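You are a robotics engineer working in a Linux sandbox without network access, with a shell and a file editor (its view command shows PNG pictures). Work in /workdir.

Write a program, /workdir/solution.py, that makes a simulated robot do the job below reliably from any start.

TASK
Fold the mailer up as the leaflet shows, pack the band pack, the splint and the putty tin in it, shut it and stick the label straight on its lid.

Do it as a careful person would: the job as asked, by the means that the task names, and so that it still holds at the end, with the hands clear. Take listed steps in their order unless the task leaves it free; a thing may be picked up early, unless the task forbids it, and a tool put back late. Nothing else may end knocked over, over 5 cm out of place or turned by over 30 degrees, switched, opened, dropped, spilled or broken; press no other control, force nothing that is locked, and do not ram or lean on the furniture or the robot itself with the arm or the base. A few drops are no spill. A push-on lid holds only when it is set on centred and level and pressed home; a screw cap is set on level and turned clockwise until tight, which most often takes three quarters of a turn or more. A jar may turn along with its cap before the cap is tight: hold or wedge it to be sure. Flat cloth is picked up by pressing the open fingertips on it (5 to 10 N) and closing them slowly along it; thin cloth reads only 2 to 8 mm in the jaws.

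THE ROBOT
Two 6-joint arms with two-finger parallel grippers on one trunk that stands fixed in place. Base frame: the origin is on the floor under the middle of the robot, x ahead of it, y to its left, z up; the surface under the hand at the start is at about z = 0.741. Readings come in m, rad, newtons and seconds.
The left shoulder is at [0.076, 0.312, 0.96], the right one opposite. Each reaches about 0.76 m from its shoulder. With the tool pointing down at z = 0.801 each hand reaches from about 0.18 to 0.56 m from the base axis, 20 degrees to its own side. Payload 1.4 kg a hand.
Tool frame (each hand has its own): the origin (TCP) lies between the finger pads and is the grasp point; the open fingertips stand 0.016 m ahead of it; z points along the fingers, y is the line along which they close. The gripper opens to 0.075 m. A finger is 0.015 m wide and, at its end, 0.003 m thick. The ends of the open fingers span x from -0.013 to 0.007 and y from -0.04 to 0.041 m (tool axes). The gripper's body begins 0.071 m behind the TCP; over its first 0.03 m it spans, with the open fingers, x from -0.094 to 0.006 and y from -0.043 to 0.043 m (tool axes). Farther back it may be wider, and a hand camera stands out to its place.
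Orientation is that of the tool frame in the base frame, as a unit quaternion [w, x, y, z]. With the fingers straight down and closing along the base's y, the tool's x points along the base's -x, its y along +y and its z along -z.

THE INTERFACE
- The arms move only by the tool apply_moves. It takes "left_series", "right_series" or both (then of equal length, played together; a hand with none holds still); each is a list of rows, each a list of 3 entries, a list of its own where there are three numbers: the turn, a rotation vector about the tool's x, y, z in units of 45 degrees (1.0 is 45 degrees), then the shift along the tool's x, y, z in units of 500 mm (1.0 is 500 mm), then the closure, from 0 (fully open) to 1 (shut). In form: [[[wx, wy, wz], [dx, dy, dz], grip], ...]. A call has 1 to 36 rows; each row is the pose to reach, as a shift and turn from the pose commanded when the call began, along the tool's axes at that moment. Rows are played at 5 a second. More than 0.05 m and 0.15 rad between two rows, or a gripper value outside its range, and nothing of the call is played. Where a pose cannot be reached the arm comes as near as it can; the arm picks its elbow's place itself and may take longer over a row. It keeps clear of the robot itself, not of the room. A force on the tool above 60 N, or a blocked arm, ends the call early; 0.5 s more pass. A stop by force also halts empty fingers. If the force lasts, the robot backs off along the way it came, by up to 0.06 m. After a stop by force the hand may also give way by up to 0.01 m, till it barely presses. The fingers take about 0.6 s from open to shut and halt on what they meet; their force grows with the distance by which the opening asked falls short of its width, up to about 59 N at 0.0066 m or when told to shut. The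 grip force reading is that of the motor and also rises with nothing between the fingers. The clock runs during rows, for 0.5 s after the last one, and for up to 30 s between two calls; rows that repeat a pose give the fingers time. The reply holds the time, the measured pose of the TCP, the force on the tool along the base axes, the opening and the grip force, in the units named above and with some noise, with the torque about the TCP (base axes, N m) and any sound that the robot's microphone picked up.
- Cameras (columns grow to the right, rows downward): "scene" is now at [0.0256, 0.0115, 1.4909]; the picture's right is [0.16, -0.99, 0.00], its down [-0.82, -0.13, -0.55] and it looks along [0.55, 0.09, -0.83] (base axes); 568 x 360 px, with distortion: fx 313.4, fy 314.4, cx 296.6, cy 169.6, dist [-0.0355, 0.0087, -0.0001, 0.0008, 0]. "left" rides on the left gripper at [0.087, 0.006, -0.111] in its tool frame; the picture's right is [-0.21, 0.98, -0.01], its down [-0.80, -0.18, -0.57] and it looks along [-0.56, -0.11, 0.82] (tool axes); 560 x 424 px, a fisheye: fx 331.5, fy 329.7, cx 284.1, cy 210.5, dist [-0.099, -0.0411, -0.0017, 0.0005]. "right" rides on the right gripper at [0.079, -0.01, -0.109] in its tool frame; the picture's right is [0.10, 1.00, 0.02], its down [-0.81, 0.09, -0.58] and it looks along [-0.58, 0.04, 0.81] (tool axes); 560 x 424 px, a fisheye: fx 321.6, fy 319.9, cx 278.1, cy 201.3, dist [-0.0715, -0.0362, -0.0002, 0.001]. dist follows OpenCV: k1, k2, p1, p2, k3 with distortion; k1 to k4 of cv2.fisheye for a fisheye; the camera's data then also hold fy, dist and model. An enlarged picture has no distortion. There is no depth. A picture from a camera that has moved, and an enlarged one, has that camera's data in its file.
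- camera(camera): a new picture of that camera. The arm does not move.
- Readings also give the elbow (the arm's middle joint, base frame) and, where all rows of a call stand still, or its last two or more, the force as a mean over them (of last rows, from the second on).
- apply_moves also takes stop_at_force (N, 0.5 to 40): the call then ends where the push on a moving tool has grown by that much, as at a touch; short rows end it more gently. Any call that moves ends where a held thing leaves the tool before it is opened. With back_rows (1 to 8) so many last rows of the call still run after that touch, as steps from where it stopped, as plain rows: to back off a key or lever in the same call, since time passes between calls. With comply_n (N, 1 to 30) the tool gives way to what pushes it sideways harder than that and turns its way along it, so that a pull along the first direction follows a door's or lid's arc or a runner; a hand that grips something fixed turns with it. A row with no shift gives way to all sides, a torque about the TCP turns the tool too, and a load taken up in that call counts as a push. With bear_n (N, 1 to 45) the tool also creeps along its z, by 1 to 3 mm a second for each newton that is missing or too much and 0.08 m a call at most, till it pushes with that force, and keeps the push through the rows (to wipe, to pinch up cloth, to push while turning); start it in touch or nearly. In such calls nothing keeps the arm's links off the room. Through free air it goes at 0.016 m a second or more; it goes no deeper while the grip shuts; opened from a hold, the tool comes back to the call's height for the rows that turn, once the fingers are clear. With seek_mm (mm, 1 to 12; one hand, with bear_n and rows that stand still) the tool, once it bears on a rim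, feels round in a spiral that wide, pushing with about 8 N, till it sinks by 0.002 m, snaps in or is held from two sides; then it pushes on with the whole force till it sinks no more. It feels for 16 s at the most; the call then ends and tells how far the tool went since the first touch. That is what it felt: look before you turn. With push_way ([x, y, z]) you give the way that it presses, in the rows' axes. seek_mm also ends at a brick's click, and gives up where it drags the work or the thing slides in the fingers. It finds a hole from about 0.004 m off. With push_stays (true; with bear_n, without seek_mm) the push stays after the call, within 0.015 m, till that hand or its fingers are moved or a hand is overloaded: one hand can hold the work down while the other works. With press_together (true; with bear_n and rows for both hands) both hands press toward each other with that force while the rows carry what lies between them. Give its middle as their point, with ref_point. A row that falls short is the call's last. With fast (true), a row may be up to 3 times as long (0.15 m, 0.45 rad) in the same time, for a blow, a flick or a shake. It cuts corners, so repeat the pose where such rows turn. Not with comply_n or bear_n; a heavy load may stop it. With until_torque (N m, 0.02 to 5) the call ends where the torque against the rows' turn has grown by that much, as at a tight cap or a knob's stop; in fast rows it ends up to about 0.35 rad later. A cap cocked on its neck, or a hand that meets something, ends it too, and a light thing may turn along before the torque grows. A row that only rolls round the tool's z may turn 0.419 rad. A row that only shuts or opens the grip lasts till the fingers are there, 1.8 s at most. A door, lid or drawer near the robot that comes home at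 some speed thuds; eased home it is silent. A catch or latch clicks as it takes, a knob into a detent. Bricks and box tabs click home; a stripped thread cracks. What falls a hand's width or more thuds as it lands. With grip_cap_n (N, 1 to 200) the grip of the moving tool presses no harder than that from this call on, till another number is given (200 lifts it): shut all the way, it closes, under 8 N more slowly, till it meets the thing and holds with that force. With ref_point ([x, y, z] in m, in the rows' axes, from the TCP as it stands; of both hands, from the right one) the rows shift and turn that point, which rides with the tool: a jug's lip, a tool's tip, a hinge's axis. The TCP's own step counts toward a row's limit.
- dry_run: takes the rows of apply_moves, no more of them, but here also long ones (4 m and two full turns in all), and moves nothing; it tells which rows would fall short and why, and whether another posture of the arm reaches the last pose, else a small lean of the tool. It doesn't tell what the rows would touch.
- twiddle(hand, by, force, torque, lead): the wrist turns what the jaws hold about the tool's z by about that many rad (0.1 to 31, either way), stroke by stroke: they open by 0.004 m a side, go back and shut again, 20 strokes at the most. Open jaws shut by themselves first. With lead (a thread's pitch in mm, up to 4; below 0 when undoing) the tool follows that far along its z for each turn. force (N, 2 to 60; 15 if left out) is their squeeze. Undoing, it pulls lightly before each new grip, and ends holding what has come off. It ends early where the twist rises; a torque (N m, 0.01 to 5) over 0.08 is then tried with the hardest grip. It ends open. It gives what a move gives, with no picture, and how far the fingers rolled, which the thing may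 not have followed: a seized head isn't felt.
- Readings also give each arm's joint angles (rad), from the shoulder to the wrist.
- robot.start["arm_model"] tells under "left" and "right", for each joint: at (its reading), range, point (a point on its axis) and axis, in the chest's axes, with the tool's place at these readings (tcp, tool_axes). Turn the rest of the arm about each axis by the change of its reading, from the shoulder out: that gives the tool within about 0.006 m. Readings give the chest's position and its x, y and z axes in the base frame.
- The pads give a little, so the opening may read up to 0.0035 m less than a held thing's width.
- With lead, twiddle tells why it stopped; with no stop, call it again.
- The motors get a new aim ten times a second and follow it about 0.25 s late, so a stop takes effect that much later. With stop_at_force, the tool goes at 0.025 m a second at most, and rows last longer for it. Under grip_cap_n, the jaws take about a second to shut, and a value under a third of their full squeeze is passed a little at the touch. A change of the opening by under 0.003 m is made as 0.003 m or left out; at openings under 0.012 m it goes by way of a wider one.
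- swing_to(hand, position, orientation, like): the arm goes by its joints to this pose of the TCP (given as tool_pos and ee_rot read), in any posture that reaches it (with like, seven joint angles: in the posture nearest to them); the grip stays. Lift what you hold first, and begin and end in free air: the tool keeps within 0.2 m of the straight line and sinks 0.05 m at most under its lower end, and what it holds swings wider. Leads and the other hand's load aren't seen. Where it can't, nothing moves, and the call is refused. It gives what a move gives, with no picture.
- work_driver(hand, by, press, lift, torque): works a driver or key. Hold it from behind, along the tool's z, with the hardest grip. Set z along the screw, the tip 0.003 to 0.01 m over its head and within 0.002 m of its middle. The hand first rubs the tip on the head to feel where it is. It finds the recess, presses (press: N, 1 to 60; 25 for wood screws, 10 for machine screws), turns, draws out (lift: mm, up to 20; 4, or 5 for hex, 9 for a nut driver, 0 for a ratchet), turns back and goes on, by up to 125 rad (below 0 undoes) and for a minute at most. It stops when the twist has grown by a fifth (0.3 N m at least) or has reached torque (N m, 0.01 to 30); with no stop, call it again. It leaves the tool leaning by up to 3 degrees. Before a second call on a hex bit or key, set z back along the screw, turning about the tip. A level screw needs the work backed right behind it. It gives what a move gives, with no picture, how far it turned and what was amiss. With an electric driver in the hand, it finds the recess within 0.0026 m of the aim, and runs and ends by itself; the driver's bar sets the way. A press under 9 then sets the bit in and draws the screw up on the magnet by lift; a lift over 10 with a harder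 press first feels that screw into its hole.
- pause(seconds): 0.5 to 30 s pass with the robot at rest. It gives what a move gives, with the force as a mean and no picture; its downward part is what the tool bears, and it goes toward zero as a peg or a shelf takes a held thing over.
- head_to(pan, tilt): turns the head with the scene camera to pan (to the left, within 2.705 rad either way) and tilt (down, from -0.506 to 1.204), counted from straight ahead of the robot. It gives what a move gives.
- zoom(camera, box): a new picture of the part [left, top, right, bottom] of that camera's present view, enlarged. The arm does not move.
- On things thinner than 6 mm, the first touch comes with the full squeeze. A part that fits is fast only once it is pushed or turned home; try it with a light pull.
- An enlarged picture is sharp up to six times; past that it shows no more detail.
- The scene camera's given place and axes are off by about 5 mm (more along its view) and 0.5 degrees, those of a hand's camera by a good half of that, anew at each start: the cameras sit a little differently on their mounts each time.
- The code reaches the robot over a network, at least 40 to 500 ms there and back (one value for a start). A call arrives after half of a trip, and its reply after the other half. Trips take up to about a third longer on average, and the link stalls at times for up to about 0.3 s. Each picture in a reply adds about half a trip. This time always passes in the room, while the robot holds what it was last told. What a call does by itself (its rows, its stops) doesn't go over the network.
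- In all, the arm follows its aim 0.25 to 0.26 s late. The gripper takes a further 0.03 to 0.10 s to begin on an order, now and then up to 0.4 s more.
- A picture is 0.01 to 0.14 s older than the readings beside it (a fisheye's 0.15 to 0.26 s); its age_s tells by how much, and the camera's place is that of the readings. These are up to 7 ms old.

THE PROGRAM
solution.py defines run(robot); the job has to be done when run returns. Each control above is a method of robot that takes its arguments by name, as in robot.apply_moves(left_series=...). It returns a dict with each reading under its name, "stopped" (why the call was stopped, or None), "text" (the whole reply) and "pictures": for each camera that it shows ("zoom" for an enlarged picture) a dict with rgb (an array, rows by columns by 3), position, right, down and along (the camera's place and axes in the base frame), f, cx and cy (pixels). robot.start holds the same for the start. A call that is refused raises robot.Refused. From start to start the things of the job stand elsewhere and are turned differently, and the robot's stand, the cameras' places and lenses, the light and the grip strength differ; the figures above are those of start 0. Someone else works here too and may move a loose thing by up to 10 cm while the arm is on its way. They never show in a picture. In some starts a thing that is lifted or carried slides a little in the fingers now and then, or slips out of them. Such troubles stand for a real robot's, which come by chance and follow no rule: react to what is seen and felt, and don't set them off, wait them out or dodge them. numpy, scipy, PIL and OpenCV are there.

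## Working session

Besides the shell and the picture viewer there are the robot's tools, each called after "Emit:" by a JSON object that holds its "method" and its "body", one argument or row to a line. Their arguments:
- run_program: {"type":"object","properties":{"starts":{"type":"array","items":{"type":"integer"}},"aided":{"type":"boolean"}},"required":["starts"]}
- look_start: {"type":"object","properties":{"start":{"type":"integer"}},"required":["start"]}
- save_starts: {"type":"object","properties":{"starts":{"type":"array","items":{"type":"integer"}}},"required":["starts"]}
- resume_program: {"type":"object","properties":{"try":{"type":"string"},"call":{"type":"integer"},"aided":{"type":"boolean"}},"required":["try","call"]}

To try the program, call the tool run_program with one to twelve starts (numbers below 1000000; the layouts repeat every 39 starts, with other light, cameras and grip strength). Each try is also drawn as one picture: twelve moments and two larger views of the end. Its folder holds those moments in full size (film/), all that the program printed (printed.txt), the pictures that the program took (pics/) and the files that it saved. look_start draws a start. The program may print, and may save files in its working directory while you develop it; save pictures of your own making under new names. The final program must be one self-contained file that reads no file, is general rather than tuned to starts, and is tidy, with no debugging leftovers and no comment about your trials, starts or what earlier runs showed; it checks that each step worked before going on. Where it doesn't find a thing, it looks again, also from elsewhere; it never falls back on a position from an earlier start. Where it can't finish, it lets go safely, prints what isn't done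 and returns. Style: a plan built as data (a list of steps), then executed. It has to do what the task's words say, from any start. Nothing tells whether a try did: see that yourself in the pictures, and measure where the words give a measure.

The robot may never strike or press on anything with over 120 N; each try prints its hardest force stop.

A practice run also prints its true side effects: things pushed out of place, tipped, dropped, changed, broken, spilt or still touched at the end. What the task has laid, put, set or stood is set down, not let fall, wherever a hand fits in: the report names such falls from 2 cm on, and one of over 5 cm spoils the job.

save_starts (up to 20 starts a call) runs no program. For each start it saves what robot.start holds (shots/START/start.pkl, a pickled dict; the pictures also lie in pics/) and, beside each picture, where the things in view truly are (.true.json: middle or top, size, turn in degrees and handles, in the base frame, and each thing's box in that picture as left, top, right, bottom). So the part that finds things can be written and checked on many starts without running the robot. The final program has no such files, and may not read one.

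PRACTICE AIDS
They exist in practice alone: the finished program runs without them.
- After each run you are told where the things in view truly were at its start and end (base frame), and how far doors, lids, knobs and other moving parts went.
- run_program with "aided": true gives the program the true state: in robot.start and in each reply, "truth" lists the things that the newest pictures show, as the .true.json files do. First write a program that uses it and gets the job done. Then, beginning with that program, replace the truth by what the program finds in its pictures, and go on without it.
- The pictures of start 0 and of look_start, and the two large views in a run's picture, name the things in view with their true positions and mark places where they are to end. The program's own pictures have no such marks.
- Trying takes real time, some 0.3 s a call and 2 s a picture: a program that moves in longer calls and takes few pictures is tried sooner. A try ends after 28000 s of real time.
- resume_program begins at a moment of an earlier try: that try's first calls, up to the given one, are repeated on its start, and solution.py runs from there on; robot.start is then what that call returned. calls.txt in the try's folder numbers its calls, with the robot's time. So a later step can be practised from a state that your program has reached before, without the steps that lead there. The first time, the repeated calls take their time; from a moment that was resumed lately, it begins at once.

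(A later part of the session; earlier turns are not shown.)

```bash
cd /workdir && N=50 W=250 sh l.sh 3 1 3 | sed -E 's/ L[a-z]+[=~][0-9.]+//g'
```

```text
   plan z+0+5-7 x-1-7-5; z+0+5-7 x-1-7-5; z+0+5-7 x-1-7-5; z+0+5-7 x-1-7-5; z+0+5-7 x-1-7-5; z+0+5-7 x-1-7-5; z+0+5-7 x-1-7-5;
   >> [664s]  left hand out of reach, approached as far as the arm can: row 10 (row 10: the arm would meet the robot's body; short by 0.02 m and 0.07 rad)
[667s] held z[-0 5 -8]: l tip[-29 -8 4] F[-0 -0 22] o0  M[384, 46, 736] -91 t0 | B=88 F=88 Rbe=76 Rfe=80
[678s]   10/10 lag[15 6 -4]: r tip[157 -2 64] F[5 -3 2] o75  M[384, 47, 736] -91 t0 | B=88 F=88 Rbe=76 Rfe=80 Ri=51 Rt=17
LOOK prised [694s] M[384, 47, 736] -91 t0 | B~88 F~88 Rbe~76 Rfe~80 Ri=33 Rt=4
   plan z-6+0-7 x+0-9+0; z-6+0-7 x+0-9+0; z-6+1-7 x-1-9-1; z-6+4-6 x-2-8-3; z-5+5-6 x-3-8-4; z-6+4-6 x-2-8-3; z-6+1-7 x-1-9-1;
[702s] held z[2 5 -8]: l tip[-31 -8 3] F[-1 -1 21] o0  M[384, 47, 736] -91 t0 | B=88 F=88 Rbe=76 Rfe=80 Ri~33 Rt~4
[707s]   2/8 lag[-2 2 1]: r tip[183 -2 55] F[1 4 -2] o75  M[384, 47, 736] -91 t0 | B=88 F=88 Rbe~76 Rfe=80 Ri=34 Rt=5
[709s]   4/8 lag[-3 1 4]: r tip[149 -1 99] F[2 1 -2] o63  M[384, 47, 736] -91 t0 | B=88 F=88 Rbe~76 Rfe=80 Ri=51 Rt=12
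[712s]   6/8 lag[1 3 1]: r tip[86 -3 117] F[-1 2 -1] o39  M[384, 47, 736] -91 t0 | B=87 F=88 Rbe=77 Rfe=80 Ri~51 Rt~12
[714s]   8/8 lag[-4 6 10]: r tip[50 -6 95] F[2 -2 1] o39  M[384, 47, 736] -91 t0 | B=88 F=88 Rbe=77 Rfe=80 Ri~51 Rt~12
[714s]   1/1 lag[-4 1 6] x0.9: r tip[50 -1 98] F[-1 0 -1] o39  M[384, 47, 736] -91 t0 | B=88 F=88 Rbe=77 Rfe=80 Ri~51 Rt~12
[715s]   1/1 lag[-4 -1 5] x1.3: r tip[50 1 100] F[-0 -0 0] o39  M[384, 47, 736] -91 t0 | B=88 F=88 Rbe=77 Rfe=80 Ri~51 Rt~12
  waited [0.0, 39.4] M[384, 47, 736] -91 t0 | B=88 F=88 Rbe=77 Rfe=80 Ri~51 Rt~12
[723s]   2/5 lag[-0 1 -1]: r tip[81 -1 122] F[-1 1 -2] o39  M[384, 47, 736] -91 t0 | B=88 F=88 Rbe=77 Rfe=80 Ri~51 Rt~12
[725s]   4/5 lag[-1 0 -1]: r tip[135 -0 118] F[-1 0 1] o62  M[384, 47, 736] -91 t0 | B=88 F=88 Rbe=77 Rfe=80 Ri=33 Rt~12
[726s]   5/5 lag[-0 -2 -2]: r tip[154 2 125] F[0 -1 -0] o62  M[384, 47, 736] -91 t0 | B=88 F=88 Rbe=77 Rfe=80 Ri=33 Rt~12
LOOK raised [736s] M[384, 46, 736] -91 t0 | B~88 F~88 Rbe~77 Rfe~80 Ri=33
   plan z-6+0-7 x+0-9+0; z-6+0-7 x+0-9+0; z-6+1-7 x-1-9-1; z-6+4-6 x-2-8-3; z-5+5-6 x-3-8-4; z-6+4-6 x-2-8-3; z-6+1-7 x-1-9-1;
[743s] held z[2 5 -7]: l tip[-31 -6 4] F[-0 -0 18] o0  M[384, 46, 736] -91 t0 | B=88 F=88 Rbe=77 Rfe=80 Ri~33
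[748s]   2/8 lag[-0 2 2]: r tip[182 -2 52] F[1 1 1] o75  M[384, 46, 736] -91 t0 | B=88 F=88 Rbe~77 Rfe=80 Ri=33 Ro=4
[751s]   4/8 lag[-3 0 2]: r tip[150 -0 101] F[2 -0 -0] o64  M[384, 46, 736] -91 t0 | B=88 F=88 Rbe~77 Rfe~80 Ri=49 Ro=23 Rt=10
[753s]   6/8 lag[-0 3 0]: r tip[90 -3 119] F[-1 2 -1] o39  M[384, 46, 736] -91 t0 | B=87 F=88 Rbe=78 Rfe=80 Ri~49 Ro~23 Rt~10
[755s]   8/8 lag[-4 5 8]: r tip[50 -5 97] F[3 -2 1] o39  M[384, 46, 736] -91 t0 | B=88 F=88 Rbe=78 Rfe=80 Ri~49 Ro~23 Rt~10
[756s]   1/1 lag[-4 2 6] x0.6: r tip[50 -2 98] F[1 -1 1] o39  M[384, 46, 736] -91 t0 | B=88 F=88 Rbe=78 Rfe=80 Ri~49 Ro~23 Rt~10
[757s]   1/1 lag[-4 2 6] x1.0: r tip[50 -2 99] F[-0 -1 -0] o39  M[384, 46, 736] -91 t0 | B=88 F=88 Rbe=78 Rfe=80 Ri~49 Ro~23 Rt~10
[758s]   1/1 lag[-4 0 5] x1.3: r tip[50 -0 100] F[0 0 -1] o39  M[384, 46, 736] -91 t0 | B=88 F=88 Rbe=78 Rfe=80 Ri~49 Ro~23 Rt~10
  waited [0.0, 39.4] M[384, 46, 736] -91 t0 | B=88 F=88 Rbe=78 Rfe=80 Ri~49 Ro~23 Rt~10
[766s]   2/5 lag[0 1 -0]: r tip[80 -1 121] F[0 -3 -1] o39  M[384, 46, 736] -91 t0 | B=88 F=88 Rbe=78 Rfe=80 Ri~49 Ro~23 Rt~10
[768s]   4/5 lag[1 -0 -0]: r tip[133 0 118] F[0 2 -0] o62  M[384, 46, 736] -91 t0 | B=88 F=88 Rbe=78 Rfe=80 Ri=33 Ro~23 Rt~10
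[770s]   5/5 lag[-1 -2 -0]: r tip[155 2 123] F[-0 -0 -0] o62  M[384, 46, 736] -91 t0 | B=88 F=88 Rbe=78 Rfe=80 Ri=33 Ro~23 Rt~10
LOOK rolled [778s] M[384, 46, 736] -91 t0 | B~88 F~88 Rbe~78 Rfe~80 Ri=33 Ro~23
```

```bash
cd /workdir && python3 - <<'E'
p='src/motion.py';s=open(p).read()
s=s.replace('''    def from_other(self, T, closure):
        (arm, arm_radii), (tool, tool_radii) = arm_balls(self.hand, solve_arm(self.hand, T)[0]), gripper_balls(T, closure)
        return nearest(np.concatenate([arm, tool], 1), np.concatenate([arm_radii, tool_radii]), *self.other)
''','''    def from_robot(self, T, closure):
        (arm, arm_radii), (tool, tool_radii) = arm_balls(self.hand, solve_arm(self.hand, T)[0]), gripper_balls(T, closure)
        gaps = nearest(np.concatenate([arm, tool], 1), np.concatenate([arm_radii, tool_radii]), *self.other)
        for centre, limit in ((apply(T, [-0.044, 0, -0.085]), 0.232), (arm[:, 0], 0.188), (apply(T, [0.086, 0, -0.122]), 0.16)):
            gaps = np.minimum(gaps, np.maximum(centre[:, 0] - limit, centre[:, 2] - 0.79 - limit))
        return gaps
''')
a=s.index("        for centre, limit in ((apply(T, [-0.044, 0, -0.085]), 0.232), (arm[:, 0], 0.188), (apply(T, [0.086, 0, -0.122]), 0.16)):\n            gaps = np.minimum(gaps, np.maximum(centre[:, 0] - limit, centre[:, 2] - 0.79 - limit))\n        gaps = np.minimum(gaps, self.from_other");b=s.index("        gaps = np.minimum(gaps, self.from_other")
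s=s[:a]+s[b:]
s=s.replace('from_other','from_robot');open(p,'w').write(s)
p='exp/dev.py';s=open(p).read().replace('from_other','from_robot')
s=s.replace('''    b.step_back();log(f'LOOK {tag} [{b.rig.reply["time_s"]:.0f}s]',tstr(shot(b,(0,20,40),125)))
''','''    b.step_back();TRUE_ANGLES.update({k:v for k,v in b.angles.items() if k!='floor'});log(f'LOOK {tag} [{b.rig.reply["time_s"]:.0f}s]',tstr(shot(b,(0,20,40),125)))
''');open(p,'w').write(s)
E
cat > exp/e35.py <<'E'
@guarded
def run(robot):
    b=stored_bench(robot,'B~87.6 F~87.6 Lbe=89.5 Lfe=89.5 Li=98.4 Lo=89.6 Lt=80.8 Lw=16.5 Rbe=78 Rfe=80 Ro=48 Rt=4 Ri=33');A=b.angles
    VERB[0]=2;DIG[0]=1
    roll_side(b,0,'right');look(b,'rolled')
E
sh f.sh e35; tail -1 runs/076_start12/calls.txt
```

```text
   plan z-7+1-6 x-1-9-1; z-7+1-6 x-1-9-1; z-4+4-7 x-2-8-3; z-2+4-8 x-1-8-4; z+0+4-8 x+0-8-4; z+0+4-8 x+0-8-4; z+0+4-8 x+0-8-4; z+0+4-8 x+0-8-4; z+0+4-8 x+0-8-4;
 cpu 1.003749132156372
325 778.6 s zoom
```

Emit:
{"method": "resume_program", "body": {
  "try": "076_start12",
  "call": 325,
  "aided": true
}}

```text
start 12: the program ran to its end; ended at 872 s after 48 calls; force stops 0; side effects: none; picture: runs/077_start12/film.png
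truly, at the start (base frame, m): mailer middle [0.45, 0.119, 0.736], turned -84.0 degrees; band pack middle [0.473, -0.23, 0.743], turned -16.0 degrees; mailer inside top [0.454, 0.119, 0.737], turned -84.0 degrees; splint middle [0.573, 0.466, 0.744], turned 74.0 degrees; putty tin middle [0.482, 0.424, 0.743], turned 27.0 degrees; label middle [0.66, -0.149, 0.809], turned -109.0 degrees; mailer right front ear middle [0.372, -0.017, 0.736], turned to -0.0 degrees (shut 90.0, open 0.0); mailer right wall top middle [0.468, -0.05, 0.736], turned to 0.0 degrees (shut 90.0, open 0.0); mailer right inner wall middle [0.472, -0.084, 0.736], turned to 0.0 degrees (shut 90.0, open 0.0); mailer right outer wall middle [0.464, -0.015, 0.736], turned to 0.0 degrees (shut 90.0, open 0.0); mailer front wall middle [0.358, 0.109, 0.736], turned to 0.0 degrees (shut 90.0, open 0.0); mailer right back ear middle [0.555, 0.002, 0.736], turned to 0.0 degrees (shut 90.0, open 0.0); mailer back wall middle [0.543, 0.129, 0.736], turned to -0.0 degrees (shut 90.0, open 0.0); mailer left front ear middle [0.346, 0.236, 0.736], turned to -0.0 degrees (shut 90.0, open 0.0); mailer left inner wall middle [0.429, 0.322, 0.736], turned to 0.0 degrees (shut 90.0, open 0.0); mailer right lid wing middle [0.647, 0.024, 0.736], turned to 0.0 degrees (shut 90.0, open 0.0)
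truly, at the end (base frame, m): mailer middle [0.383, 0.042, 0.736], turned -91.0 degrees; band pack middle [0.473, -0.23, 0.743], turned -16.0 degrees; mailer inside top [0.387, 0.042, 0.737], turned -91.0 degrees; splint middle [0.573, 0.466, 0.744], turned 74.0 degrees; putty tin middle [0.482, 0.424, 0.743], turned 27.0 degrees; label middle [0.66, -0.149, 0.809], turned -109.0 degrees; mailer left lid wing middle [0.443, 0.156, 0.86], turned to 16.6 degrees (shut 90.0, open 0.0); mailer left wall top middle [0.384, 0.143, 0.799], turned to 81.5 degrees (shut 90.0, open 0.0); mailer left outer wall middle [0.384, 0.146, 0.767], turned to 89.6 degrees (shut 90.0, open 0.0); mailer left inner wall middle [0.384, 0.139, 0.769], turned to 97.8 degrees (shut 90.0, open 0.0); mailer right inner wall middle [0.38, -0.135, 0.773], turned to 72.5 degrees (shut 90.0, open 0.0); mailer left back ear middle [0.419, 0.142, 0.767], turned to 89.5 degrees (shut 90.0, open 0.0); mailer right wall top middle [0.38, -0.127, 0.742], turned to 3.5 degrees (shut 90.0, open 0.0); mailer right lid wing middle [0.446, -0.074, 0.859], turned to 0.2 degrees (shut 90.0, open 0.0)
truly, parts that move: mailer right front ear turns from 90 (shut) to 0 (open) degrees: -0 at the start, -0 to 88.2 on the way, 69.7 at the end; mailer right wall top turns from 90 (shut) to 0 (open) degrees: 0 at the start, 0 to 16.9 on the way, 3.5 at the end; mailer right inner wall turns from 90 (shut) to 0 (open) degrees: 0 at the start, 0 to 140.2 on the way, 72.5 at the end; mailer right outer wall turns from 90 (shut) to 0 (open) degrees: 0 at the start, 0 to 22.6 on the way, 5.2 at the end; mailer front wall turns from 90 (shut) to 0 (open) degrees: 0 at the start, 0 to 90 on the way, 88.5 at the end; mailer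 right back ear turns from 90 (shut) to 0 (open) degrees: 0 at the start, 0 to 81.7 on the way, 81.5 at the end; mailer back wall turns from 90 (shut) to 0 (open) degrees: -0 at the start, -0 to 88.1 on the way, 88.1 at the end; mailer left front ear turns from 90 (shut) to 0 (open) degrees: -0 at the start, -0 to -0 on the way, -0 at the end
```

```bash
cd /workdir && N=50 W=250 sh l.sh 2 1 2 | sed -E 's/ L[a-z]+[=~][0-9.]+//g'
```

```text
   plan z-7+1-6 x-1-9-1; z-7+1-6 x-1-9-1; z-4+4-7 x-2-8-3; z-2+4-8 x-1-8-4; z+0+4-8 x+0-8-4; z+0+4-8 x+0-8-4; z+0+4-8 x+0-8-4; z+0+4-8 x+0-8-4; z+0+4-8 x+0-8-4;
[789s] held z[6 1 -7]: l tip[-32 -13 4] F[-2 0 21] o0  M[384, 46, 736] -91 t0 | B=87.8 F=87.9 Rbe=77.8 Rfe=80.4 Ri~33.2 Ro~48.0
[796s]   2/9 lag[-8 1 1]: r tip[147 -16 65] F[3 -1 1] o41  M[384, 46, 736] -91 t0 | B=87.8 F=88.0 Rbe~77.8 Rfe=80.4 Ri=76.5 Ro=16.2 Rt=15.0
[798s]   4/9 lag[-4 2 -0]: r tip[93 -17 59] F[2 -0 -2] o44  M[384, 46, 736] -91 t0 | B=87.5 F=88.0 Rbe=81.7 Rfe=85.1 Ri=130.1 Ro=17.4 Rt~15.0
[800s]   6/9 lag[-0 3 1]: r tip[89 -18 41] F[3 -2 2] o35  M[384, 46, 736] -91 t0 | B=87.5 F=88.0 Rbe=81.7 Rfe=85.1 Ri=140.2 Ro=14.0 Rt~15.0
[803s]   8/9 lag[-27 10 6]: r tip[130 -25 21] F[-0 -0 1] o34  M[384, 46, 736] -91 t0 | B~87.5 F=88.0 Rbe=81.7 Rfe=59.1 Ri=73.1 Ro=8.1 Rt=3.5
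[805s]   9/9 lag[-26 6 3]: r tip[129 -21 22] F[-2 -0 0] o20  M[384, 46, 736] -91 t0 | B~87.5 F=87.8 Rbe=81.7 Rfe=53.6 Ri=73.0 Ro=5.8 Rt=3.5
[806s]   1/1 lag[-17 -2 1]: r tip[115 -13 23] F[0 0 1] o7  M[383, 45, 736] -91 t0 | B~87.5 F=87.3 Rbe=81.6 Rfe=77.0 Ri=72.9 Ro=5.8 Rt=3.5
   >> [808s] stopped in row 1 (right hand): the held thing left the tool; the commanded pose is now the measured one 
[814s]   1/1 lag[-22 -2 4]: r tip[120 -13 20] F[-4 3 3] o8  M[384, 44, 736] -91 t0 | B~87.5 F=88.9 Rbe=81.6 Rfe=74.4 Ri=72.9 Ro=5.8 Rt=3.5
[815s]   1/1 lag[-29 2 6]: r tip[130 -17 16] F[-5 3 4] o14  M[384, 44, 736] -91 t0 | B~87.5 F=89.4 Rbe=81.6 Rfe=61.0 Ri=72.9 Ro=5.8 Rt=3.5
[817s]   1/1 lag[-30 4 7]: r tip[133 -19 14] F[-4 1 5] o18  M[384, 44, 736] -91 t0 | B~87.5 F=89.4 Rbe=81.6 Rfe=55.9 Ri=72.8 Ro=5.1 Rt=3.5
[818s]   1/1 lag[-33 8 8]: r tip[140 -23 11] F[-7 4 9] o23  M[384, 44, 736] -91 t0 | B~87.5 F=89.1 Rbe=81.6 Rfe=46.2 Ri=72.7 Ro=4.3 Rt=3.5
  waited [0.0, 22.7] M[384, 44, 736] -91 t0 | B~87.5 F=89.1 Rbe=81.6 Rfe=46.1 Ri=72.7 Ro=4.3 Rt=3.5
   >> [824s] stopped in row 9 (right hand): the held thing left the tool; the commanded pose is now the measured one 
[830s]   1/1 lag[-10 2 3]: r tip[108 -17 21] F[-7 4 -4] o4  M[383, 43, 736] -91 t0 | B~87.5 F=86.5 Rbe=81.5 Rfe=88.2 Ri=72.7 Ro=5.4 Rt=3.5
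[831s]   1/1 lag[-20 4 5]: r tip[119 -19 19] F[-6 -0 1] o8  M[383, 43, 736] -91 t0 | B~87.5 F=87.4 Rbe=81.5 Rfe=76.8 Ri=72.7 Ro=5.4 Rt=3.5
[833s]   1/1 lag[-15 1 7]: r tip[116 -16 16] F[-7 1 2] o6  M[383, 43, 736] -91 t0 | B~87.5 F=89.7 Rbe=81.5 Rfe=79.5 Ri=72.7 Ro=5.4 Rt=3.5
[834s]   1/1 lag[-27 7 7]: r tip[131 -22 13] F[-5 1 5] o17  M[383, 43, 736] -91 t0 | B~87.5 F=90.0 Rbe=81.5 Rfe=60.2 Ri=72.7 Ro=4.7 Rt=3.5
[837s]   1/1 lag[-31 8 9]: r tip[137 -23 10] F[-7 1 8] o23  M[383, 43, 736] -91 t0 | B~87.5 F=89.8 Rbe=81.5 Rfe=49.7 Ri=72.6 Ro=3.9 Rt=3.5
  waited [0.0, 23.0] M[383, 43, 736] -91 t0 | B~87.5 F=89.8 Rbe=81.5 Rfe=49.7 Ri=72.6 Ro=3.9 Rt=3.5
   >> [842s] stopped in row 9 (right hand): the held thing left the tool; the commanded pose is now the measured one 
[847s]   1/1 lag[-16 0 5]: r tip[115 -15 19] F[-2 1 -2] o7  M[382, 43, 736] -91 t0 | B~88.1 F=86.6 Rbe=81.5 Rfe=80.4 Ri=72.5 Ro=6.1 Rt=3.5
[849s]   1/1 lag[-23 2 6]: r tip[121 -17 18] F[-4 0 3] o8  M[383, 43, 736] -91 t0 | B~88.1 F=87.4 Rbe=81.5 Rfe=74.4 Ri=72.5 Ro=6.1 Rt=3.5
[850s]   1/1 lag[-29 5 7]: r tip[130 -20 15] F[-5 1 2] o14  M[383, 43, 736] -91 t0 | B~88.1 F=89.0 Rbe=81.5 Rfe=62.4 Ri=72.5 Ro=6.1 Rt=3.5
[852s]   1/1 lag[-30 7 7]: r tip[133 -22 14] F[-6 3 6] o17  M[383, 43, 736] -91 t0 | B~88.1 F=89.0 Rbe=81.5 Rfe=57.4 Ri=72.5 Ro=5.9 Rt=3.5
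[853s]   1/1 lag[-33 9 8]: r tip[140 -24 10] F[-7 2 9] o22  M[383, 43, 736] -91 t0 | B~88.1 F=88.8 Rbe=81.5 Rfe=47.7 Ri=72.5 Ro=4.8 Rt=3.5
  waited [0.0, 22.4] M[383, 43, 736] -91 t0 | B~88.1 F=88.8 Rbe=81.5 Rfe=47.4 Ri=72.5 Ro=4.8 Rt=3.5
[858s]   2/3 lag[2 1 0]: r tip[102 -16 27] F[4 -2 0] o44  M[383, 43, 736] -91 t0 | B~88.1 F=88.4 Rbe=81.5 Rfe=69.4 Ri=72.5 Ro=5.2 Rt=3.5
[861s]   3/3 lag[1 1 0]: r tip[112 -16 102] F[2 -1 -1] o70  M[383, 43, 736] -91 t0 | B=88.1 F=88.5 Rbe=81.5 Rfe=69.7 Ri=72.5 Ro~5.2 Rt~3.5
LOOK rolled [871s] M[383, 42, 736] -91 t0 | B~87.6 F~87.6 Rbe~78.0 Rfe~80.0 Ri=72.5 Ro~90.0 Rt=3.5
```

```bash
cd /workdir && cat > exp/e36.py <<'E'
@guarded
def run(robot):
    b=stored_bench(robot,'B~80 F~80 Lbe=82 Lfe=82 Lw=21 Rbe~82 Rfe~85 Li=19');A=b.angles
    roll_side(b,0,'left');look(b,'raised',left_outer=48,left_top=16,left_inner=22)
    roll_side(b,0,'right');look(b,'prised',right_inner=19)
    VERB[0]=2
    roll_side(b,0,'right');look(b,'raised',right_outer=48,right_top=16,right_inner=22)
    VERB[0]=3
    roll_side(b,0,'left');look(b,'rolled')
E
sh f.sh e36
```

```text
   plan z+6+1-7 x+1-9-1; z+6+1-7 x+1-9-1; z+6+1-7 x+1-9-1; z+6+2-6 x+2-9-2; z+5+5-6 x+3-8-4; z+6+4-6 x+2-8-3; z+6+1-7 x+1-9-1;
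   plan z+0+4-8 x-1-8-4; z+0+4-8 x-1-8-4; z+0+4-8 x-1-8-4; z+0+4-8 x-1-8-4; z+0+4-8 x-1-8-4; z+0+4-8 x-1-8-4; z+0+4-8 x-1-8-4;
   plan z-6+0-7 x+0-9+0; z-6+0-7 x+0-9+0; z-6+0-7 x+0-9+0; z-6+1-7 x-1-9-1; z-6+2-6 x-2-9-2; z-6+2-6 x-2-9-2; z-6+1-7 x-1-9-1;
   plan z+7+0-6 x+0-9+0; z+7+1-6 x+1-9-1; z+4+4-7 x+2-8-3; z+2+4-8 x+1-8-4; z+0+4-8 x+0-8-4; z+0+4-8 x+0-8-4; z+0+4-8 x+0-8-4; z+0+4-8 x+0-8-4; z+0+4-8 x+0-8-4;
 cpu 3.244032144546509
```

Emit:
{"method": "resume_program", "body": {
  "try": "059_start12",
  "call": 152,
  "aided": true
}}

```text
start 12: the program ran to its end; ended at 628 s after 74 calls; force stops 0; side effects: none; picture: runs/078_start12/film.png
truly, at the start (base frame, m): mailer middle [0.45, 0.119, 0.736], turned -84.0 degrees; band pack middle [0.473, -0.23, 0.743], turned -16.0 degrees; mailer inside top [0.454, 0.119, 0.737], turned -84.0 degrees; splint middle [0.573, 0.466, 0.744], turned 74.0 degrees; putty tin middle [0.482, 0.424, 0.743], turned 27.0 degrees; label middle [0.66, -0.149, 0.809], turned -109.0 degrees; mailer right front ear middle [0.372, -0.017, 0.736], turned to -0.0 degrees (shut 90.0, open 0.0); mailer right wall top middle [0.468, -0.05, 0.736], turned to 0.0 degrees (shut 90.0, open 0.0); mailer right inner wall middle [0.472, -0.084, 0.736], turned to 0.0 degrees (shut 90.0, open 0.0); mailer right outer wall middle [0.464, -0.015, 0.736], turned to 0.0 degrees (shut 90.0, open 0.0); mailer front wall middle [0.358, 0.109, 0.736], turned to 0.0 degrees (shut 90.0, open 0.0); mailer right back ear middle [0.555, 0.002, 0.736], turned to 0.0 degrees (shut 90.0, open 0.0); mailer back wall middle [0.543, 0.129, 0.736], turned to -0.0 degrees (shut 90.0, open 0.0); mailer left front ear middle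 [0.346, 0.236, 0.736], turned to -0.0 degrees (shut 90.0, open 0.0); mailer left inner wall middle [0.429, 0.322, 0.736], turned to 0.0 degrees (shut 90.0, open 0.0); mailer right lid wing middle [0.647, 0.024, 0.736], turned to 0.0 degrees (shut 90.0, open 0.0)
truly, at the end (base frame, m): mailer middle [0.382, 0.041, 0.736], turned -90.0 degrees; band pack middle [0.473, -0.23, 0.743], turned -16.0 degrees; mailer inside top [0.386, 0.041, 0.737], turned -90.0 degrees; splint middle [0.573, 0.466, 0.744], turned 74.0 degrees; putty tin middle [0.482, 0.424, 0.743], turned 27.0 degrees; label middle [0.66, -0.149, 0.809], turned -109.0 degrees; mailer left wall top middle [0.383, 0.183, 0.789], turned to 34.8 degrees (shut 90.0, open 0.0); mailer left inner wall middle [0.383, 0.154, 0.804], turned to 71.4 degrees (shut 90.0, open 0.0); mailer left lid wing middle [0.451, 0.155, 0.86], turned to 20.6 degrees (shut 90.0, open 0.0); mailer left outer wall middle [0.383, 0.164, 0.761], turned to 52.5 degrees (shut 90.0, open 0.0); mailer left front ear middle [0.344, 0.145, 0.769], turned to 82.3 degrees (shut 90.0, open 0.0); mailer right inner wall middle [0.381, -0.117, 0.812], turned to 43.4 degrees (shut 90.0, open 0.0); mailer left back ear middle [0.421, 0.145, 0.769], turned to 81.8 degrees (shut 90.0, open 0.0); mailer right wall top middle [0.381, -0.113, 0.779], turned to 2.5 degrees (shut 90.0, open 0.0); mailer right lid wing middle [0.458, -0.075, 0.859], turned to 0.2 degrees (shut 90.0, open 0.0)
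truly, parts that move: mailer right front ear turns from 90 (shut) to 0 (open) degrees: -0 at the start, -19.6 to 145.9 on the way, 84.9 at the end; mailer right wall top turns from 90 (shut) to 0 (open) degrees: 0 at the start, 0 to 14.9 on the way, 2.5 at the end; mailer right inner wall turns from 90 (shut) to 0 (open) degrees: 0 at the start, 0 to 76.8 on the way, 43.4 at the end; mailer right outer wall turns from 90 (shut) to 0 (open) degrees: 0 at the start, 0 to 75.5 on the way, 40.2 at the end; mailer front wall turns from 90 (shut) to 0 (open) degrees: 0 at the start, 0 to 143.4 on the way, 82.6 at the end; mailer right back ear turns from 90 (shut) to 0 (open) degrees: 0 at the start, -21.5 to 140.1 on the way, 81.6 at the end; mailer back wall turns from 90 (shut) to 0 (open) degrees: -0 at the start, -0 to 145.3 on the way, 82.6 at the end; mailer left front ear turns from 90 (shut) to 0 (open) degrees: -0 at the start, -19.6 to 149 on the way, 82.3 at the end
```

```bash
cd /workdir && N=70 W=250 sh l.sh 2 1 4 | grep -v -E "plan|x[0-9]\.[0-9]:" | sed -E 's/ [LR][a-z]+~[0-9.]+//g; s/M\[.*t0 \|//; s/ Lw=21//'
```

```text
[457s] held z[-2 3 -8]: r tip[35 -3 0] F[0 0 18] o0   B=80 F=80 Lbe=82 Lfe=82 Rbe=82 Rfe=85
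[466s]   8/8 lag[-0 1 -1]: l tip[-45 -1 104] F[-1 -1 2] o39   B=79 F=80 Lbe=94 Lfe=94 Li=49 Lo=91 Lt=19 Rbe=82 Rfe=85
LOOK raised [484s]  B~80 F~80 Lbe=82 Lfe=82 Li=26 Lo=50 Lt=8
[491s] held z[-0 3 -8]: l tip[-29 -10 3] F[-0 0 23] o0   B=79 F=80 Lbe=82 Lfe=82 Li=26 Lo=50 Lt=8 Rbe=82 Rfe=85
[502s]   10/10 lag[7 5 -1]: r tip[165 -1 60] F[4 2 2] o75   B=79 F=80 Lbe=82 Lfe=82 Lo=50 Rbe=82 Rfe=85 Ri=45 Rt=15
LOOK prised [519s]  B~80 F~80 Lbe=82 Lfe=82 Li=26 Lo=50 Lt=8 Ri=35
[526s] held z[2 3 -8]: l tip[-29 -6 4] F[2 0 16] o0   B=79 F=80 Lbe=82 Lfe=82 Li=26 Lo=50 Lt=8 Rbe=82 Rfe=85
[531s]   2/8 lag[-3 -0 1]: r tip[184 0 53] F[1 2 -1] o75   B=79 F=80 Lbe=82 Lfe=82 Lo=50 Rbe=82 Rfe=85 Ri=35
[533s]   4/8 lag[-4 0 2]: r tip[151 -0 101] F[1 0 -2] o64   B=79 F=80 Lbe=82 Lfe=82 Lo=50 Rfe=85 Ri=48 Ro=24 Rt=7
[536s]   6/8 lag[-5 -1 1]: r tip[91 1 116] F[2 0 0] o40   B=79 F=80 Lbe=82 Lfe=82 Lo=50 Rbe=82 Rfe=85 Ri=67 Rt=12
[537s]   8/8 lag[-3 -1 2]: r tip[48 1 101] F[2 -1 3] o40   B=79 F=80 Lbe=82 Lfe=82 Lo=50 Rbe=86 Rfe=86 Ri=77 Ro=76 Rt=12
  waited [0.0, 39.7]  B=79 F=80 Lbe=82 Lfe=82 Lo=50 Rbe=86 Rfe=86 Ri=77 Ro=76 Rt=12
[545s]   2/5 lag[-3 -2 -1]: r tip[82 2 121] F[0 2 -0] o40   B=79 F=80 Lbe=82 Lfe=82 Lo=50 Rfe=85 Ri=64 Ro=62 Rt=8
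[547s]   4/5 lag[-3 -0 -0]: r tip[137 0 118] F[-1 1 -0] o63   B=79 F=80 Lbe=82 Lfe=82 Lo=50 Rfe=85 Ri=44 Ro=41 Rt=3
[548s]   5/5 lag[-3 -1 -2]: r tip[157 1 124] F[-1 -2 -0] o63   B=79 F=80 Lbe=82 Lfe=82 Lo=50 Lt=8 Ri=44 Ro=41
LOOK raised [557s]  B~80 F~80 Lbe=82 Lfe=82 Li=26 Lo=50 Lt=8 Ri=44
[566s] held z[-2 3 -8]: r tip[36 -8 -3] F[0 -1 23] o0   B=79 F=80 Lbe=82 Lfe=82 Rbe=82 Rfe=85 Ri=44 Ro=41
[572s]   3/9 lag[-3 -0 -4]: l tip[-107 -15 70] F[-2 1 -0] o43   B=79 F=80 Lbe=90 Lfe=90 Li=28 Lo=90 Lt=10 Rbe=82 Rfe=85 Ro=41
   >> [576s] stopped in row 9 (left hand): the held thing left the tool; the commanded pose is now the measured one 
   MOVED [576s] [-1 -7 0] 0.0 ['roll_side', 'play', 'move', 'play', 'come_to_rest']
[580s]   6/9 lag[-8 -2 -4]: l tip[-80 -13 46] F[-1 -0 3] o33   B=78 F=78 Lbe=94 Lfe=94 Li=92 Lo=91 Lt=41 Rbe=82 Rfe=85 Ro=40
[583s]   9/9 lag[-13 -6 -13]: l tip[-90 -9 38] F[5 -3 11] o23   B=79 F=79 Lbe=89 Lfe=89 Li=113 Lo=90 Lt=41 Rbe=82 Rfe=85 Ro=40
[585s]   1/1 lag[-7 -6 -13]: l tip[-92 -9 37] F[2 -3 10] o20   B=80 F=80 Lbe=90 Lfe=90 Li=116 Lo=90 Lt=43 Rbe=82 Rfe=85 Ro=40
[587s]   1/1 lag[-1 -4 -12]: l tip[-97 -11 36] F[6 -3 10] o13   B=81 F=81 Lbe=90 Lfe=90 Li=122 Lo=90 Lt=49 Rbe=82 Rfe=85 Ro=40
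[588s]   1/1 lag[-4 -5 -9]: l tip[-98 -10 31] F[7 -1 10] o13   B=81 F=81 Lbe=90 Lfe=90 Li=122 Lo=90 Lt=51 Rbe=82 Rfe=85 Ro=40
[589s]   1/1 lag[-2 -4 -2]: l tip[-101 -11 23] F[7 1 6] o16   B=82 F=82 Lbe=90 Lfe=90 Li=122 Lo=90 Lt=55 Rbe=82 Rfe=85 Ro=40
[591s]   1/1 lag[0 -3 -1]: l tip[-107 -12 19] F[10 1 6] o23   B=82 F=82 Lbe=90 Lfe=90 Li=121 Lo=90 Lt=58 Rbe=82 Rfe=85 Ro=40
  waited [23.0, 0.0]  B=82 F=82 Lbe=90 Lfe=90 Li=120 Lo=90 Lt=60 Rbe=82 Rfe=85 Ro=40
[595s]   1/1 lag[0 -2 4]: l tip[-99 -13 20] F[2 -1 -0] o9   B=82 F=82 Lbe=90 Lfe=90 Li=120 Lo=90 Lt=60 Rbe=82 Rfe=85 Ro=40
[596s]   1/1 lag[2 -2 4]: l tip[-100 -13 20] F[7 3 1] o9   B=82 F=82 Lbe=90 Lfe=90 Li=120 Lo=90 Lt=60 Rbe=82 Rfe=85 Ro=40
[598s]   1/1 lag[2 -2 3]: l tip[-103 -13 20] F[8 1 4] o13   B=82 F=82 Lbe=90 Lfe=90 Li=120 Lo=90 Lt=60 Rbe=82 Rfe=85 Ro=40
[600s]   1/1 lag[2 -1 2]: l tip[-105 -14 18] F[7 1 5] o18   B=82 F=82 Lbe=90 Lfe=90 Li=119 Lo=90 Lt=60 Rbe=82 Rfe=85 Ro=40
[601s]   1/1 lag[3 -0 2]: l tip[-110 -15 16] F[7 1 7] o25   B=82 F=82 Lbe=90 Lfe=90 Li=119 Lo=90 Lt=61 Rbe=82 Rfe=85 Ro=40
  waited [25.3, 0.0]  B=83 F=82 Lbe=90 Lfe=90 Li=119 Lo=90 Lt=61 Rbe=82 Rfe=85 Ro=40
[605s]   1/1 lag[2 1 6]: l tip[-100 -16 19] F[2 -0 -0] o9   B=83 F=83 Lbe=90 Lfe=90 Li=119 Lo=90 Lt=60 Rbe=82 Rfe=85 Ro=40
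[607s]   1/1 lag[4 2 6]: l tip[-102 -17 18] F[6 3 1] o9   B=83 F=83 Lbe=90 Lfe=90 Li=119 Lo=90 Lt=60 Rbe=82 Rfe=85 Ro=40
[608s]   1/1 lag[3 2 5]: l tip[-104 -17 18] F[8 1 2] o13   B=83 F=83 Lbe=90 Lfe=90 Li=119 Lo=90 Lt=60 Rbe=82 Rfe=85 Ro=40
[609s]   1/1 lag[4 2 3]: l tip[-107 -17 17] F[7 1 4] o18   B=83 F=83 Lbe=90 Lfe=90 Li=119 Lo=90 Lt=61 Rbe=82 Rfe=85 Ro=40
[611s]   1/1 lag[4 3 4]: l tip[-111 -18 15] F[11 2 8] o25   B=83 F=83 Lbe=90 Lfe=90 Li=119 Lo=90 Lt=61 Rbe=82 Rfe=85 Ro=40
  waited [23.7, 0.0]  B=83 F=83 Lbe=90 Lfe=90 Li=118 Lo=90 Lt=61 Rbe=82 Rfe=85 Ro=40
[618s]   3/3 lag[-2 1 0]: l tip[-111 -16 102] F[1 -1 -1] o70   B=83 F=83 Lbe=82 Lfe=82 Li=71 Lo=53 Lt=35 Rbe=82 Rfe=85
LOOK rolled [628s]  B~80 F~80 Lbe=82 Lfe=82 Li=71 Lo=52 Lt=35 Ri=43
```

```bash
cd /workdir && cat > exp/e36.py <<'E'
@guarded
def run(robot):
    b=stored_bench(robot,'B=83 F=83 Lbe=82 Lfe=82 Li=71 Lo=53 Lt=35 Rbe=82 Rfe=85 Ri=43 Ro=40 Rt=3 Lw=21');A=b.angles
    for w in ('back','front'):
        b.play(b.begin(b.plan('right',ear_pressing(f'right {w} ear',A),alone=False)));A[w]=85
    look(b,'pressed');VERB[0]=3;DIG[0]=1
    roll_side(b,0,'left');look(b,'rolled')
    roll_side(b,0,'right');look(b,'rolled')
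E
sh f.sh e36; tail -1 runs/078_start12/calls.txt
```

```text
   plan z-7+1-6 x-1-9-1; z-7+1-6 x-1-9-1; z-4+2-8 x-1-9-2; z-2+4-8 x-1-8-4; z+0+4-8 x+0-8-4; z+0+4-8 x+0-8-4; z+0+4-8 x+0-8-4; z+0+4-8 x+0-8-4; z+0+4-8 x+0-8-4;
 cpu 1.7608277797698975
226 627.7 s zoom
```

Emit:
{"method": "resume_program", "body": {
  "try": "078_start12",
  "call": 226,
  "aided": true
}}

```text
start 12: the program ran to its end; ended at 715 s after 39 calls; force stops 0; side effects: none; picture: runs/079_start12/film.png
truly, at the start (base frame, m): mailer middle [0.45, 0.119, 0.736], turned -84.0 degrees; band pack middle [0.473, -0.23, 0.743], turned -16.0 degrees; mailer inside top [0.454, 0.119, 0.737], turned -84.0 degrees; splint middle [0.573, 0.466, 0.744], turned 74.0 degrees; putty tin middle [0.482, 0.424, 0.743], turned 27.0 degrees; label middle [0.66, -0.149, 0.809], turned -109.0 degrees; mailer right front ear middle [0.372, -0.017, 0.736], turned to -0.0 degrees (shut 90.0, open 0.0); mailer right wall top middle [0.468, -0.05, 0.736], turned to 0.0 degrees (shut 90.0, open 0.0); mailer right inner wall middle [0.472, -0.084, 0.736], turned to 0.0 degrees (shut 90.0, open 0.0); mailer right outer wall middle [0.464, -0.015, 0.736], turned to 0.0 degrees (shut 90.0, open 0.0); mailer front wall middle [0.358, 0.109, 0.736], turned to 0.0 degrees (shut 90.0, open 0.0); mailer right back ear middle [0.555, 0.002, 0.736], turned to 0.0 degrees (shut 90.0, open 0.0); mailer back wall middle [0.543, 0.129, 0.736], turned to -0.0 degrees (shut 90.0, open 0.0); mailer left front ear middle [0.346, 0.236, 0.736], turned to -0.0 degrees (shut 90.0, open 0.0); mailer left inner wall middle [0.429, 0.322, 0.736], turned to 0.0 degrees (shut 90.0, open 0.0); mailer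 right lid wing middle [0.647, 0.024, 0.736], turned to 0.0 degrees (shut 90.0, open 0.0)
truly, at the end (base frame, m): mailer middle [0.38, 0.044, 0.736], turned -90.0 degrees; band pack middle [0.473, -0.23, 0.743], turned -16.0 degrees; mailer inside top [0.384, 0.044, 0.737], turned -90.0 degrees; splint middle [0.573, 0.466, 0.744], turned 74.0 degrees; putty tin middle [0.482, 0.424, 0.743], turned 27.0 degrees; label middle [0.66, -0.149, 0.809], turned -109.0 degrees; mailer left wall top middle [0.379, 0.186, 0.789], turned to 34.9 degrees (shut 90.0, open 0.0); mailer left lid wing middle [0.446, 0.158, 0.86], turned to 19.7 degrees (shut 90.0, open 0.0); mailer left inner wall middle [0.38, 0.157, 0.803], turned to 71.6 degrees (shut 90.0, open 0.0); mailer left outer wall middle [0.38, 0.167, 0.761], turned to 52.5 degrees (shut 90.0, open 0.0); mailer left front ear middle [0.342, 0.147, 0.769], turned to 82.3 degrees (shut 90.0, open 0.0); mailer right inner wall middle [0.381, -0.125, 0.803], turned to 43.2 degrees (shut 90.0, open 0.0); mailer left back ear middle [0.417, 0.148, 0.769], turned to 82.5 degrees (shut 90.0, open 0.0); mailer right wall top middle [0.381, -0.116, 0.771], turned to 2.4 degrees (shut 90.0, open 0.0)
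truly, parts that move: mailer right front ear turns from 90 (shut) to 0 (open) degrees: -0 at the start, -0 to 86.1 on the way, 84.2 at the end; mailer right wall top turns from 90 (shut) to 0 (open) degrees: 0 at the start, 0 to 14.9 on the way, 2.4 at the end; mailer right inner wall turns from 90 (shut) to 0 (open) degrees: 0 at the start, 0 to 76.8 on the way, 43.2 at the end; mailer right outer wall turns from 90 (shut) to 0 (open) degrees: 0 at the start, 0 to 75.5 on the way, 32 at the end; mailer front wall turns from 90 (shut) to 0 (open) degrees: 0 at the start, 0 to 85.7 on the way, 83.7 at the end; mailer right back ear turns from 90 (shut) to 0 (open) degrees: 0 at the start, 0 to 85.8 on the way, 79.5 at the end; mailer back wall turns from 90 (shut) to 0 (open) degrees: -0 at the start, -0 to 86.2 on the way, 83.9 at the end; mailer left front ear turns from 90 (shut) to 0 (open) degrees: -0 at the start, -0 to 102.9 on the way, 82.3 at the end
```

```bash
cd /workdir && N=70 W=250 sh l.sh 2 1 4 | grep -v -E "plan|x[0-9]\.[0-9]:" | sed -E 's/ [LR][a-z]+~[0-9.]+//g; s/M\[.*t0 \|//; s/ Lw=[0-9.]+//; s/ [LR][bf]e=(89|90)[0-9.]*//g'
```

```text
LOOK pressed [649s]  B~85 F~85 Lbe=84 Lfe=83 Li=71 Lo=50 Lt=35 Ri=43
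[658s] held z[-1 3 -8]: r tip[38 -8 -3] F[-1 -1 21] o0   B=86.1 F=85.6 Lbe=83.7 Lfe=83.3 Rbe=79.5 Rfe=84.2 Ri=43.3 Ro=31.5
[664s]   3/9 lag[-2 0 -4]: l tip[-99 -15 61] F[-1 0 -2] o41   B=83.9 F=83.7 Lbe=87.5 Lfe=87.4 Li=71.3 Lo=77.6 Lt=34.7 Rbe=79.5 Rfe=84.2 Ro=31.5
[666s]   6/9 lag[-2 1 -6]: l tip[-87 -16 47] F[-2 3 0] o34   B=83.9 F=83.6 Li=88.7 Lo=90.4 Lt=43.1 Rbe=79.5 Rfe=84.2 Ro=31.5
[669s]   9/9 lag[4 -1 -7]: l tip[-107 -14 31] F[4 1 -1] o20   B=83.9 F=83.7 Li=121.2 Lo=90.4 Lt=56.0 Rbe=79.5 Rfe=84.2 Ro=31.6
[670s]   1/1 lag[5 -1 -6]: l tip[-104 -14 31] F[2 1 0] o9   B=83.9 F=83.8 Li=121.3 Lo=90.4 Lt=58.2 Rbe=79.5 Rfe=84.2 Ro=31.8
[672s]   1/1 lag[8 0 -6]: l tip[-106 -15 30] F[5 -2 7] o9   B=83.9 F=83.8 Li=120.9 Lo=90.4 Lt=58.6 Rbe=79.5 Rfe=84.2 Ro=31.8
[674s]   1/1 lag[7 1 -6]: l tip[-109 -16 28] F[6 1 4] o14   B=84.0 F=83.8 Li=119.7 Lo=90.4 Lt=59.8 Rbe=79.5 Rfe=84.2 Ro=31.8
[675s]   1/1 lag[7 2 -3]: l tip[-110 -17 23] F[6 2 5] o17   B=84.0 F=83.8 Li=119.1 Lo=90.4 Lt=60.5 Rbe=79.5 Rfe=84.2 Ro=31.8
[677s]   1/1 lag[8 3 -2]: l tip[-115 -18 21] F[8 0 6] o25   B=84.0 F=83.8 Li=118.7 Lo=90.4 Lt=60.9 Rbe=79.5 Rfe=84.2 Ro=31.8
  waited [25.0, 0.0]  B=84.0 F=83.8 Li=118.7 Lo=90.4 Lt=60.9 Rbe=79.5 Rfe=84.2 Ro=31.8
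[681s]   1/1 lag[6 3 1]: l tip[-105 -18 24] F[2 -2 -0] o9   B=83.9 F=83.8 Li=119.3 Lo=90.4 Lt=60.3 Rbe=79.5 Rfe=84.2 Ro=31.9
[682s]   1/1 lag[9 4 2]: l tip[-107 -19 22] F[5 -2 3] o9   B=83.9 F=83.8 Li=119.0 Lo=90.4 Lt=60.6 Rbe=79.5 Rfe=84.2 Ro=31.9
[684s]   1/1 lag[8 4 1]: l tip[-109 -19 22] F[6 1 3] o13   B=83.9 F=83.8 Li=118.8 Lo=90.4 Lt=60.8 Rbe=79.5 Rfe=84.2 Ro=31.9
[686s]   1/1 lag[8 4 0]: l tip[-111 -19 20] F[6 0 4] o17   B=83.9 F=83.8 Li=118.7 Lo=90.4 Lt=60.9 Rbe=79.5 Rfe=84.2 Ro=31.9
[687s]   1/1 lag[9 5 1]: l tip[-116 -20 18] F[7 -0 7] o25   B=83.9 F=83.8 Li=118.4 Lo=90.4 Lt=61.2 Rbe=79.5 Rfe=84.2 Ro=31.9
  waited [24.6, 0.0]  B=83.9 F=83.8 Li=118.4 Lo=90.4 Lt=61.2 Rbe=79.5 Rfe=84.2 Ro=31.9
[691s]   1/1 lag[6 5 2]: l tip[-105 -20 22] F[2 1 -2] o9   B=83.9 F=83.8 Li=119.3 Lo=90.4 Lt=60.3 Rbe=79.5 Rfe=84.2 Ro=32.0
[693s]   1/1 lag[10 7 4]: l tip[-108 -22 20] F[5 1 -0] o9   B=83.9 F=83.8 Li=119.1 Lo=90.4 Lt=60.6 Rbe=79.5 Rfe=84.2 Ro=32.0
[694s]   1/1 lag[9 7 2]: l tip[-110 -22 20] F[8 -0 2] o14   B=83.9 F=83.8 Li=119.0 Lo=90.4 Lt=60.6 Rbe=79.5 Rfe=84.2 Ro=32.0
[696s]   1/1 lag[9 8 2]: l tip[-112 -23 19] F[7 0 3] o17   B=83.9 F=83.8 Li=118.8 Lo=90.4 Lt=60.8 Rbe=79.5 Rfe=84.2 Ro=32.0
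[698s]   1/1 lag[10 8 2]: l tip[-117 -23 17] F[7 1 6] o26   B=83.9 F=83.8 Li=118.4 Lo=90.4 Lt=61.2 Rbe=79.5 Rfe=84.2 Ro=32.0
  waited [23.7, 0.0]  B=83.9 F=83.8 Li=118.4 Lo=90.4 Lt=61.3 Rbe=79.5 Rfe=84.2 Ro=32.0
[705s]   3/3 lag[-3 -1 -7]: l tip[-109 -14 109] F[-0 0 -0] o70   B=83.9 F=83.7 Lfe=82.4 Li=71.6 Lo=52.6 Lt=34.9 Rbe=79.5 Rfe=84.2 Ro=32.0
LOOK rolled [715s]  B~85.0 F~85.0 Lbe=82.5 Lfe=82.3 Li=71.6 Lo=52.5 Lt=34.9 Ri=43.2
```

```bash
cd /workdir && python3 - <<'E'
p='src/core.py';s=open(p).read()
s=s.replace('''def pushing(hand, T, force):
    """The pose to ask of the soft joints so that the fingertips, stopped at T, push with this force."""''','''def pushing(hand, T, force, at=TIP):
    """The pose to ask of the soft joints so that a point of the tool, stopped at T, pushes with this force."""''').replace("levers = np.cross(lines, apply(T, TIP)","levers = np.cross(lines, apply(T, at)")
s=s.replace("TIP = np.array([-1, 0, 16]) * MM\n","TIP = (-1 * MM, 0, 16 * MM)\nPALM = (6 * MM, 0, -50 * MM)\n")
open(p,'w').write(s)
p='src/motion.py';s=open(p).read()
s=s.replace("    force: tuple = (0, 0, 0)  # to push with\n","    force: tuple = (0, 0, 0)  # to push with\n    at: tuple = TIP  # the point of the tool that pushes\n").replace("frame[:3, :3] @ stop.force)","frame[:3, :3] @ stop.force, stop.at)")
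open(p,'w').write(s)
p='src/work.py';s=open(p).read()
s=s.replace("@ stop.force + extra)","@ stop.force + extra, stop.at)").replace("max((stop.force for stop in stops), key=np.linalg.norm)","max((stop.force for stop in stops), key=lambda force: math.hypot(*force[:2]))")
open(p,'w').write(s)
p='src/fold.py';s=open(p).read()
a=s.index("    s, (turns, costs) = SIDE[hand], leaning(SIDE[hand] * EX, -3");b=s.index("def side_raising")
s=s[:a]+'''    s, turns = SIDE[hand], axes((0.04 * SIDE[hand], 0.74, -0.67), -EY)[None]
    return [touch((s * x, y, z), -s * EX, None, -s * EX, turns, angles=side_angles(hand, 90, 180), speed=0.04,
                  closure=closure_for(opening), without=side_panels(hand), force=(s * push, 0, -press),
                  at=PALM if press > 5 else TIP)
            for x, z, opening, push, press in ((86, 30, 34, 3.5, 2), (93, 28, 20, 4, 2), (95, 28, 7, 4, 0),
                                               (95, 27, 7, 9, 6), (95, 25, 14, 9, 12), (95, 22, 18, 9, 20),
                                               (95, 20, 18, 9, 28), (95, 30, 18, 1, 0), (82, 36, 44, 0, 0),
                                               (78, 100, 70, 0, 0))]


'''+s[b:]
s=s.replace("for y in (0, -15, 15)))","for y in (20,)))")
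open(p,'w').write(s)
E
cat > exp/e36.py <<'E'
@guarded
def run(robot):
    b=stored_bench(robot,'B=84 F=84 Lbe=82 Lfe=82 Li=71 Lo=53 Lt=35 Rbe=80 Rfe=85 Ri=43 Ro=32 Rt=3 Lw=20');A=b.angles
    VERB[0]=3;DIG[0]=1
    roll_side(b,0,'left');look(b,'rolled')
    roll_side(b,0,'right');look(b,'rolled')
E
sh f.sh e36; tail -4 runs/079_start12/log.txt | cut -c1-300; tail -1 runs/079_start12/calls.txt
```

```text
   plan z-7+2-6 x-2-9-2; z-6+4-5 x-3-8-2; z-4+5-7 x-2-8-4; z-1+5-7 x-1-8-5; z+0+7-6 x+0-6-7; z+0+7-6 x+0-6-7; z+0+7-6 x+0-6-7; z+0+7-6 x+0-6-7; z+0+7-6 x+0-6-7;
 cpu 1.5257234573364258
[705s]   3/3 lag[-3 -1 -7]: l tip[-109 -14 109] F[-0 0 -0] o70  M[380, 44, 736] -90 t0 | B=83.9 F=83.7 Lbe~89.9 Lfe=82.4 Li=71.6 Lo=52.6 Lt=34.9 Lw=19.7 Rbe=79.5 Rfe=84.2 Ri~43.3 Ro=32.0
LOOK rolled [715s] M[380, 44, 736] -90 t0 | B~85.0 F~85.0 Lbe=82.5 Lfe=82.3 Li=71.6 Lo=52.5 Lt=34.9 Lw=19.7 Rbe~82.0 Rfe~85.0 Ri=43.2 Ro~40.0
   plan z-7+1-6 x-1-9-1; z-7+1-6 x-1-9-1; z-4+2-8 x-1-9-2; z-2+4-8 x-1-8-4; z+0+4-8 x+0-8-4; z+0+4-8 x+0-8-4; z+0+4-8 x+0-8-4; z+0+4-8 x+0-8-4; z+0+4-8 x+0-8-4;
Trouble the left hand has no room at stop 0 of its stroke ['run', 'roll_side', '_held', 'hold', 'plan_stroke']
265 715.0 s zoom
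```

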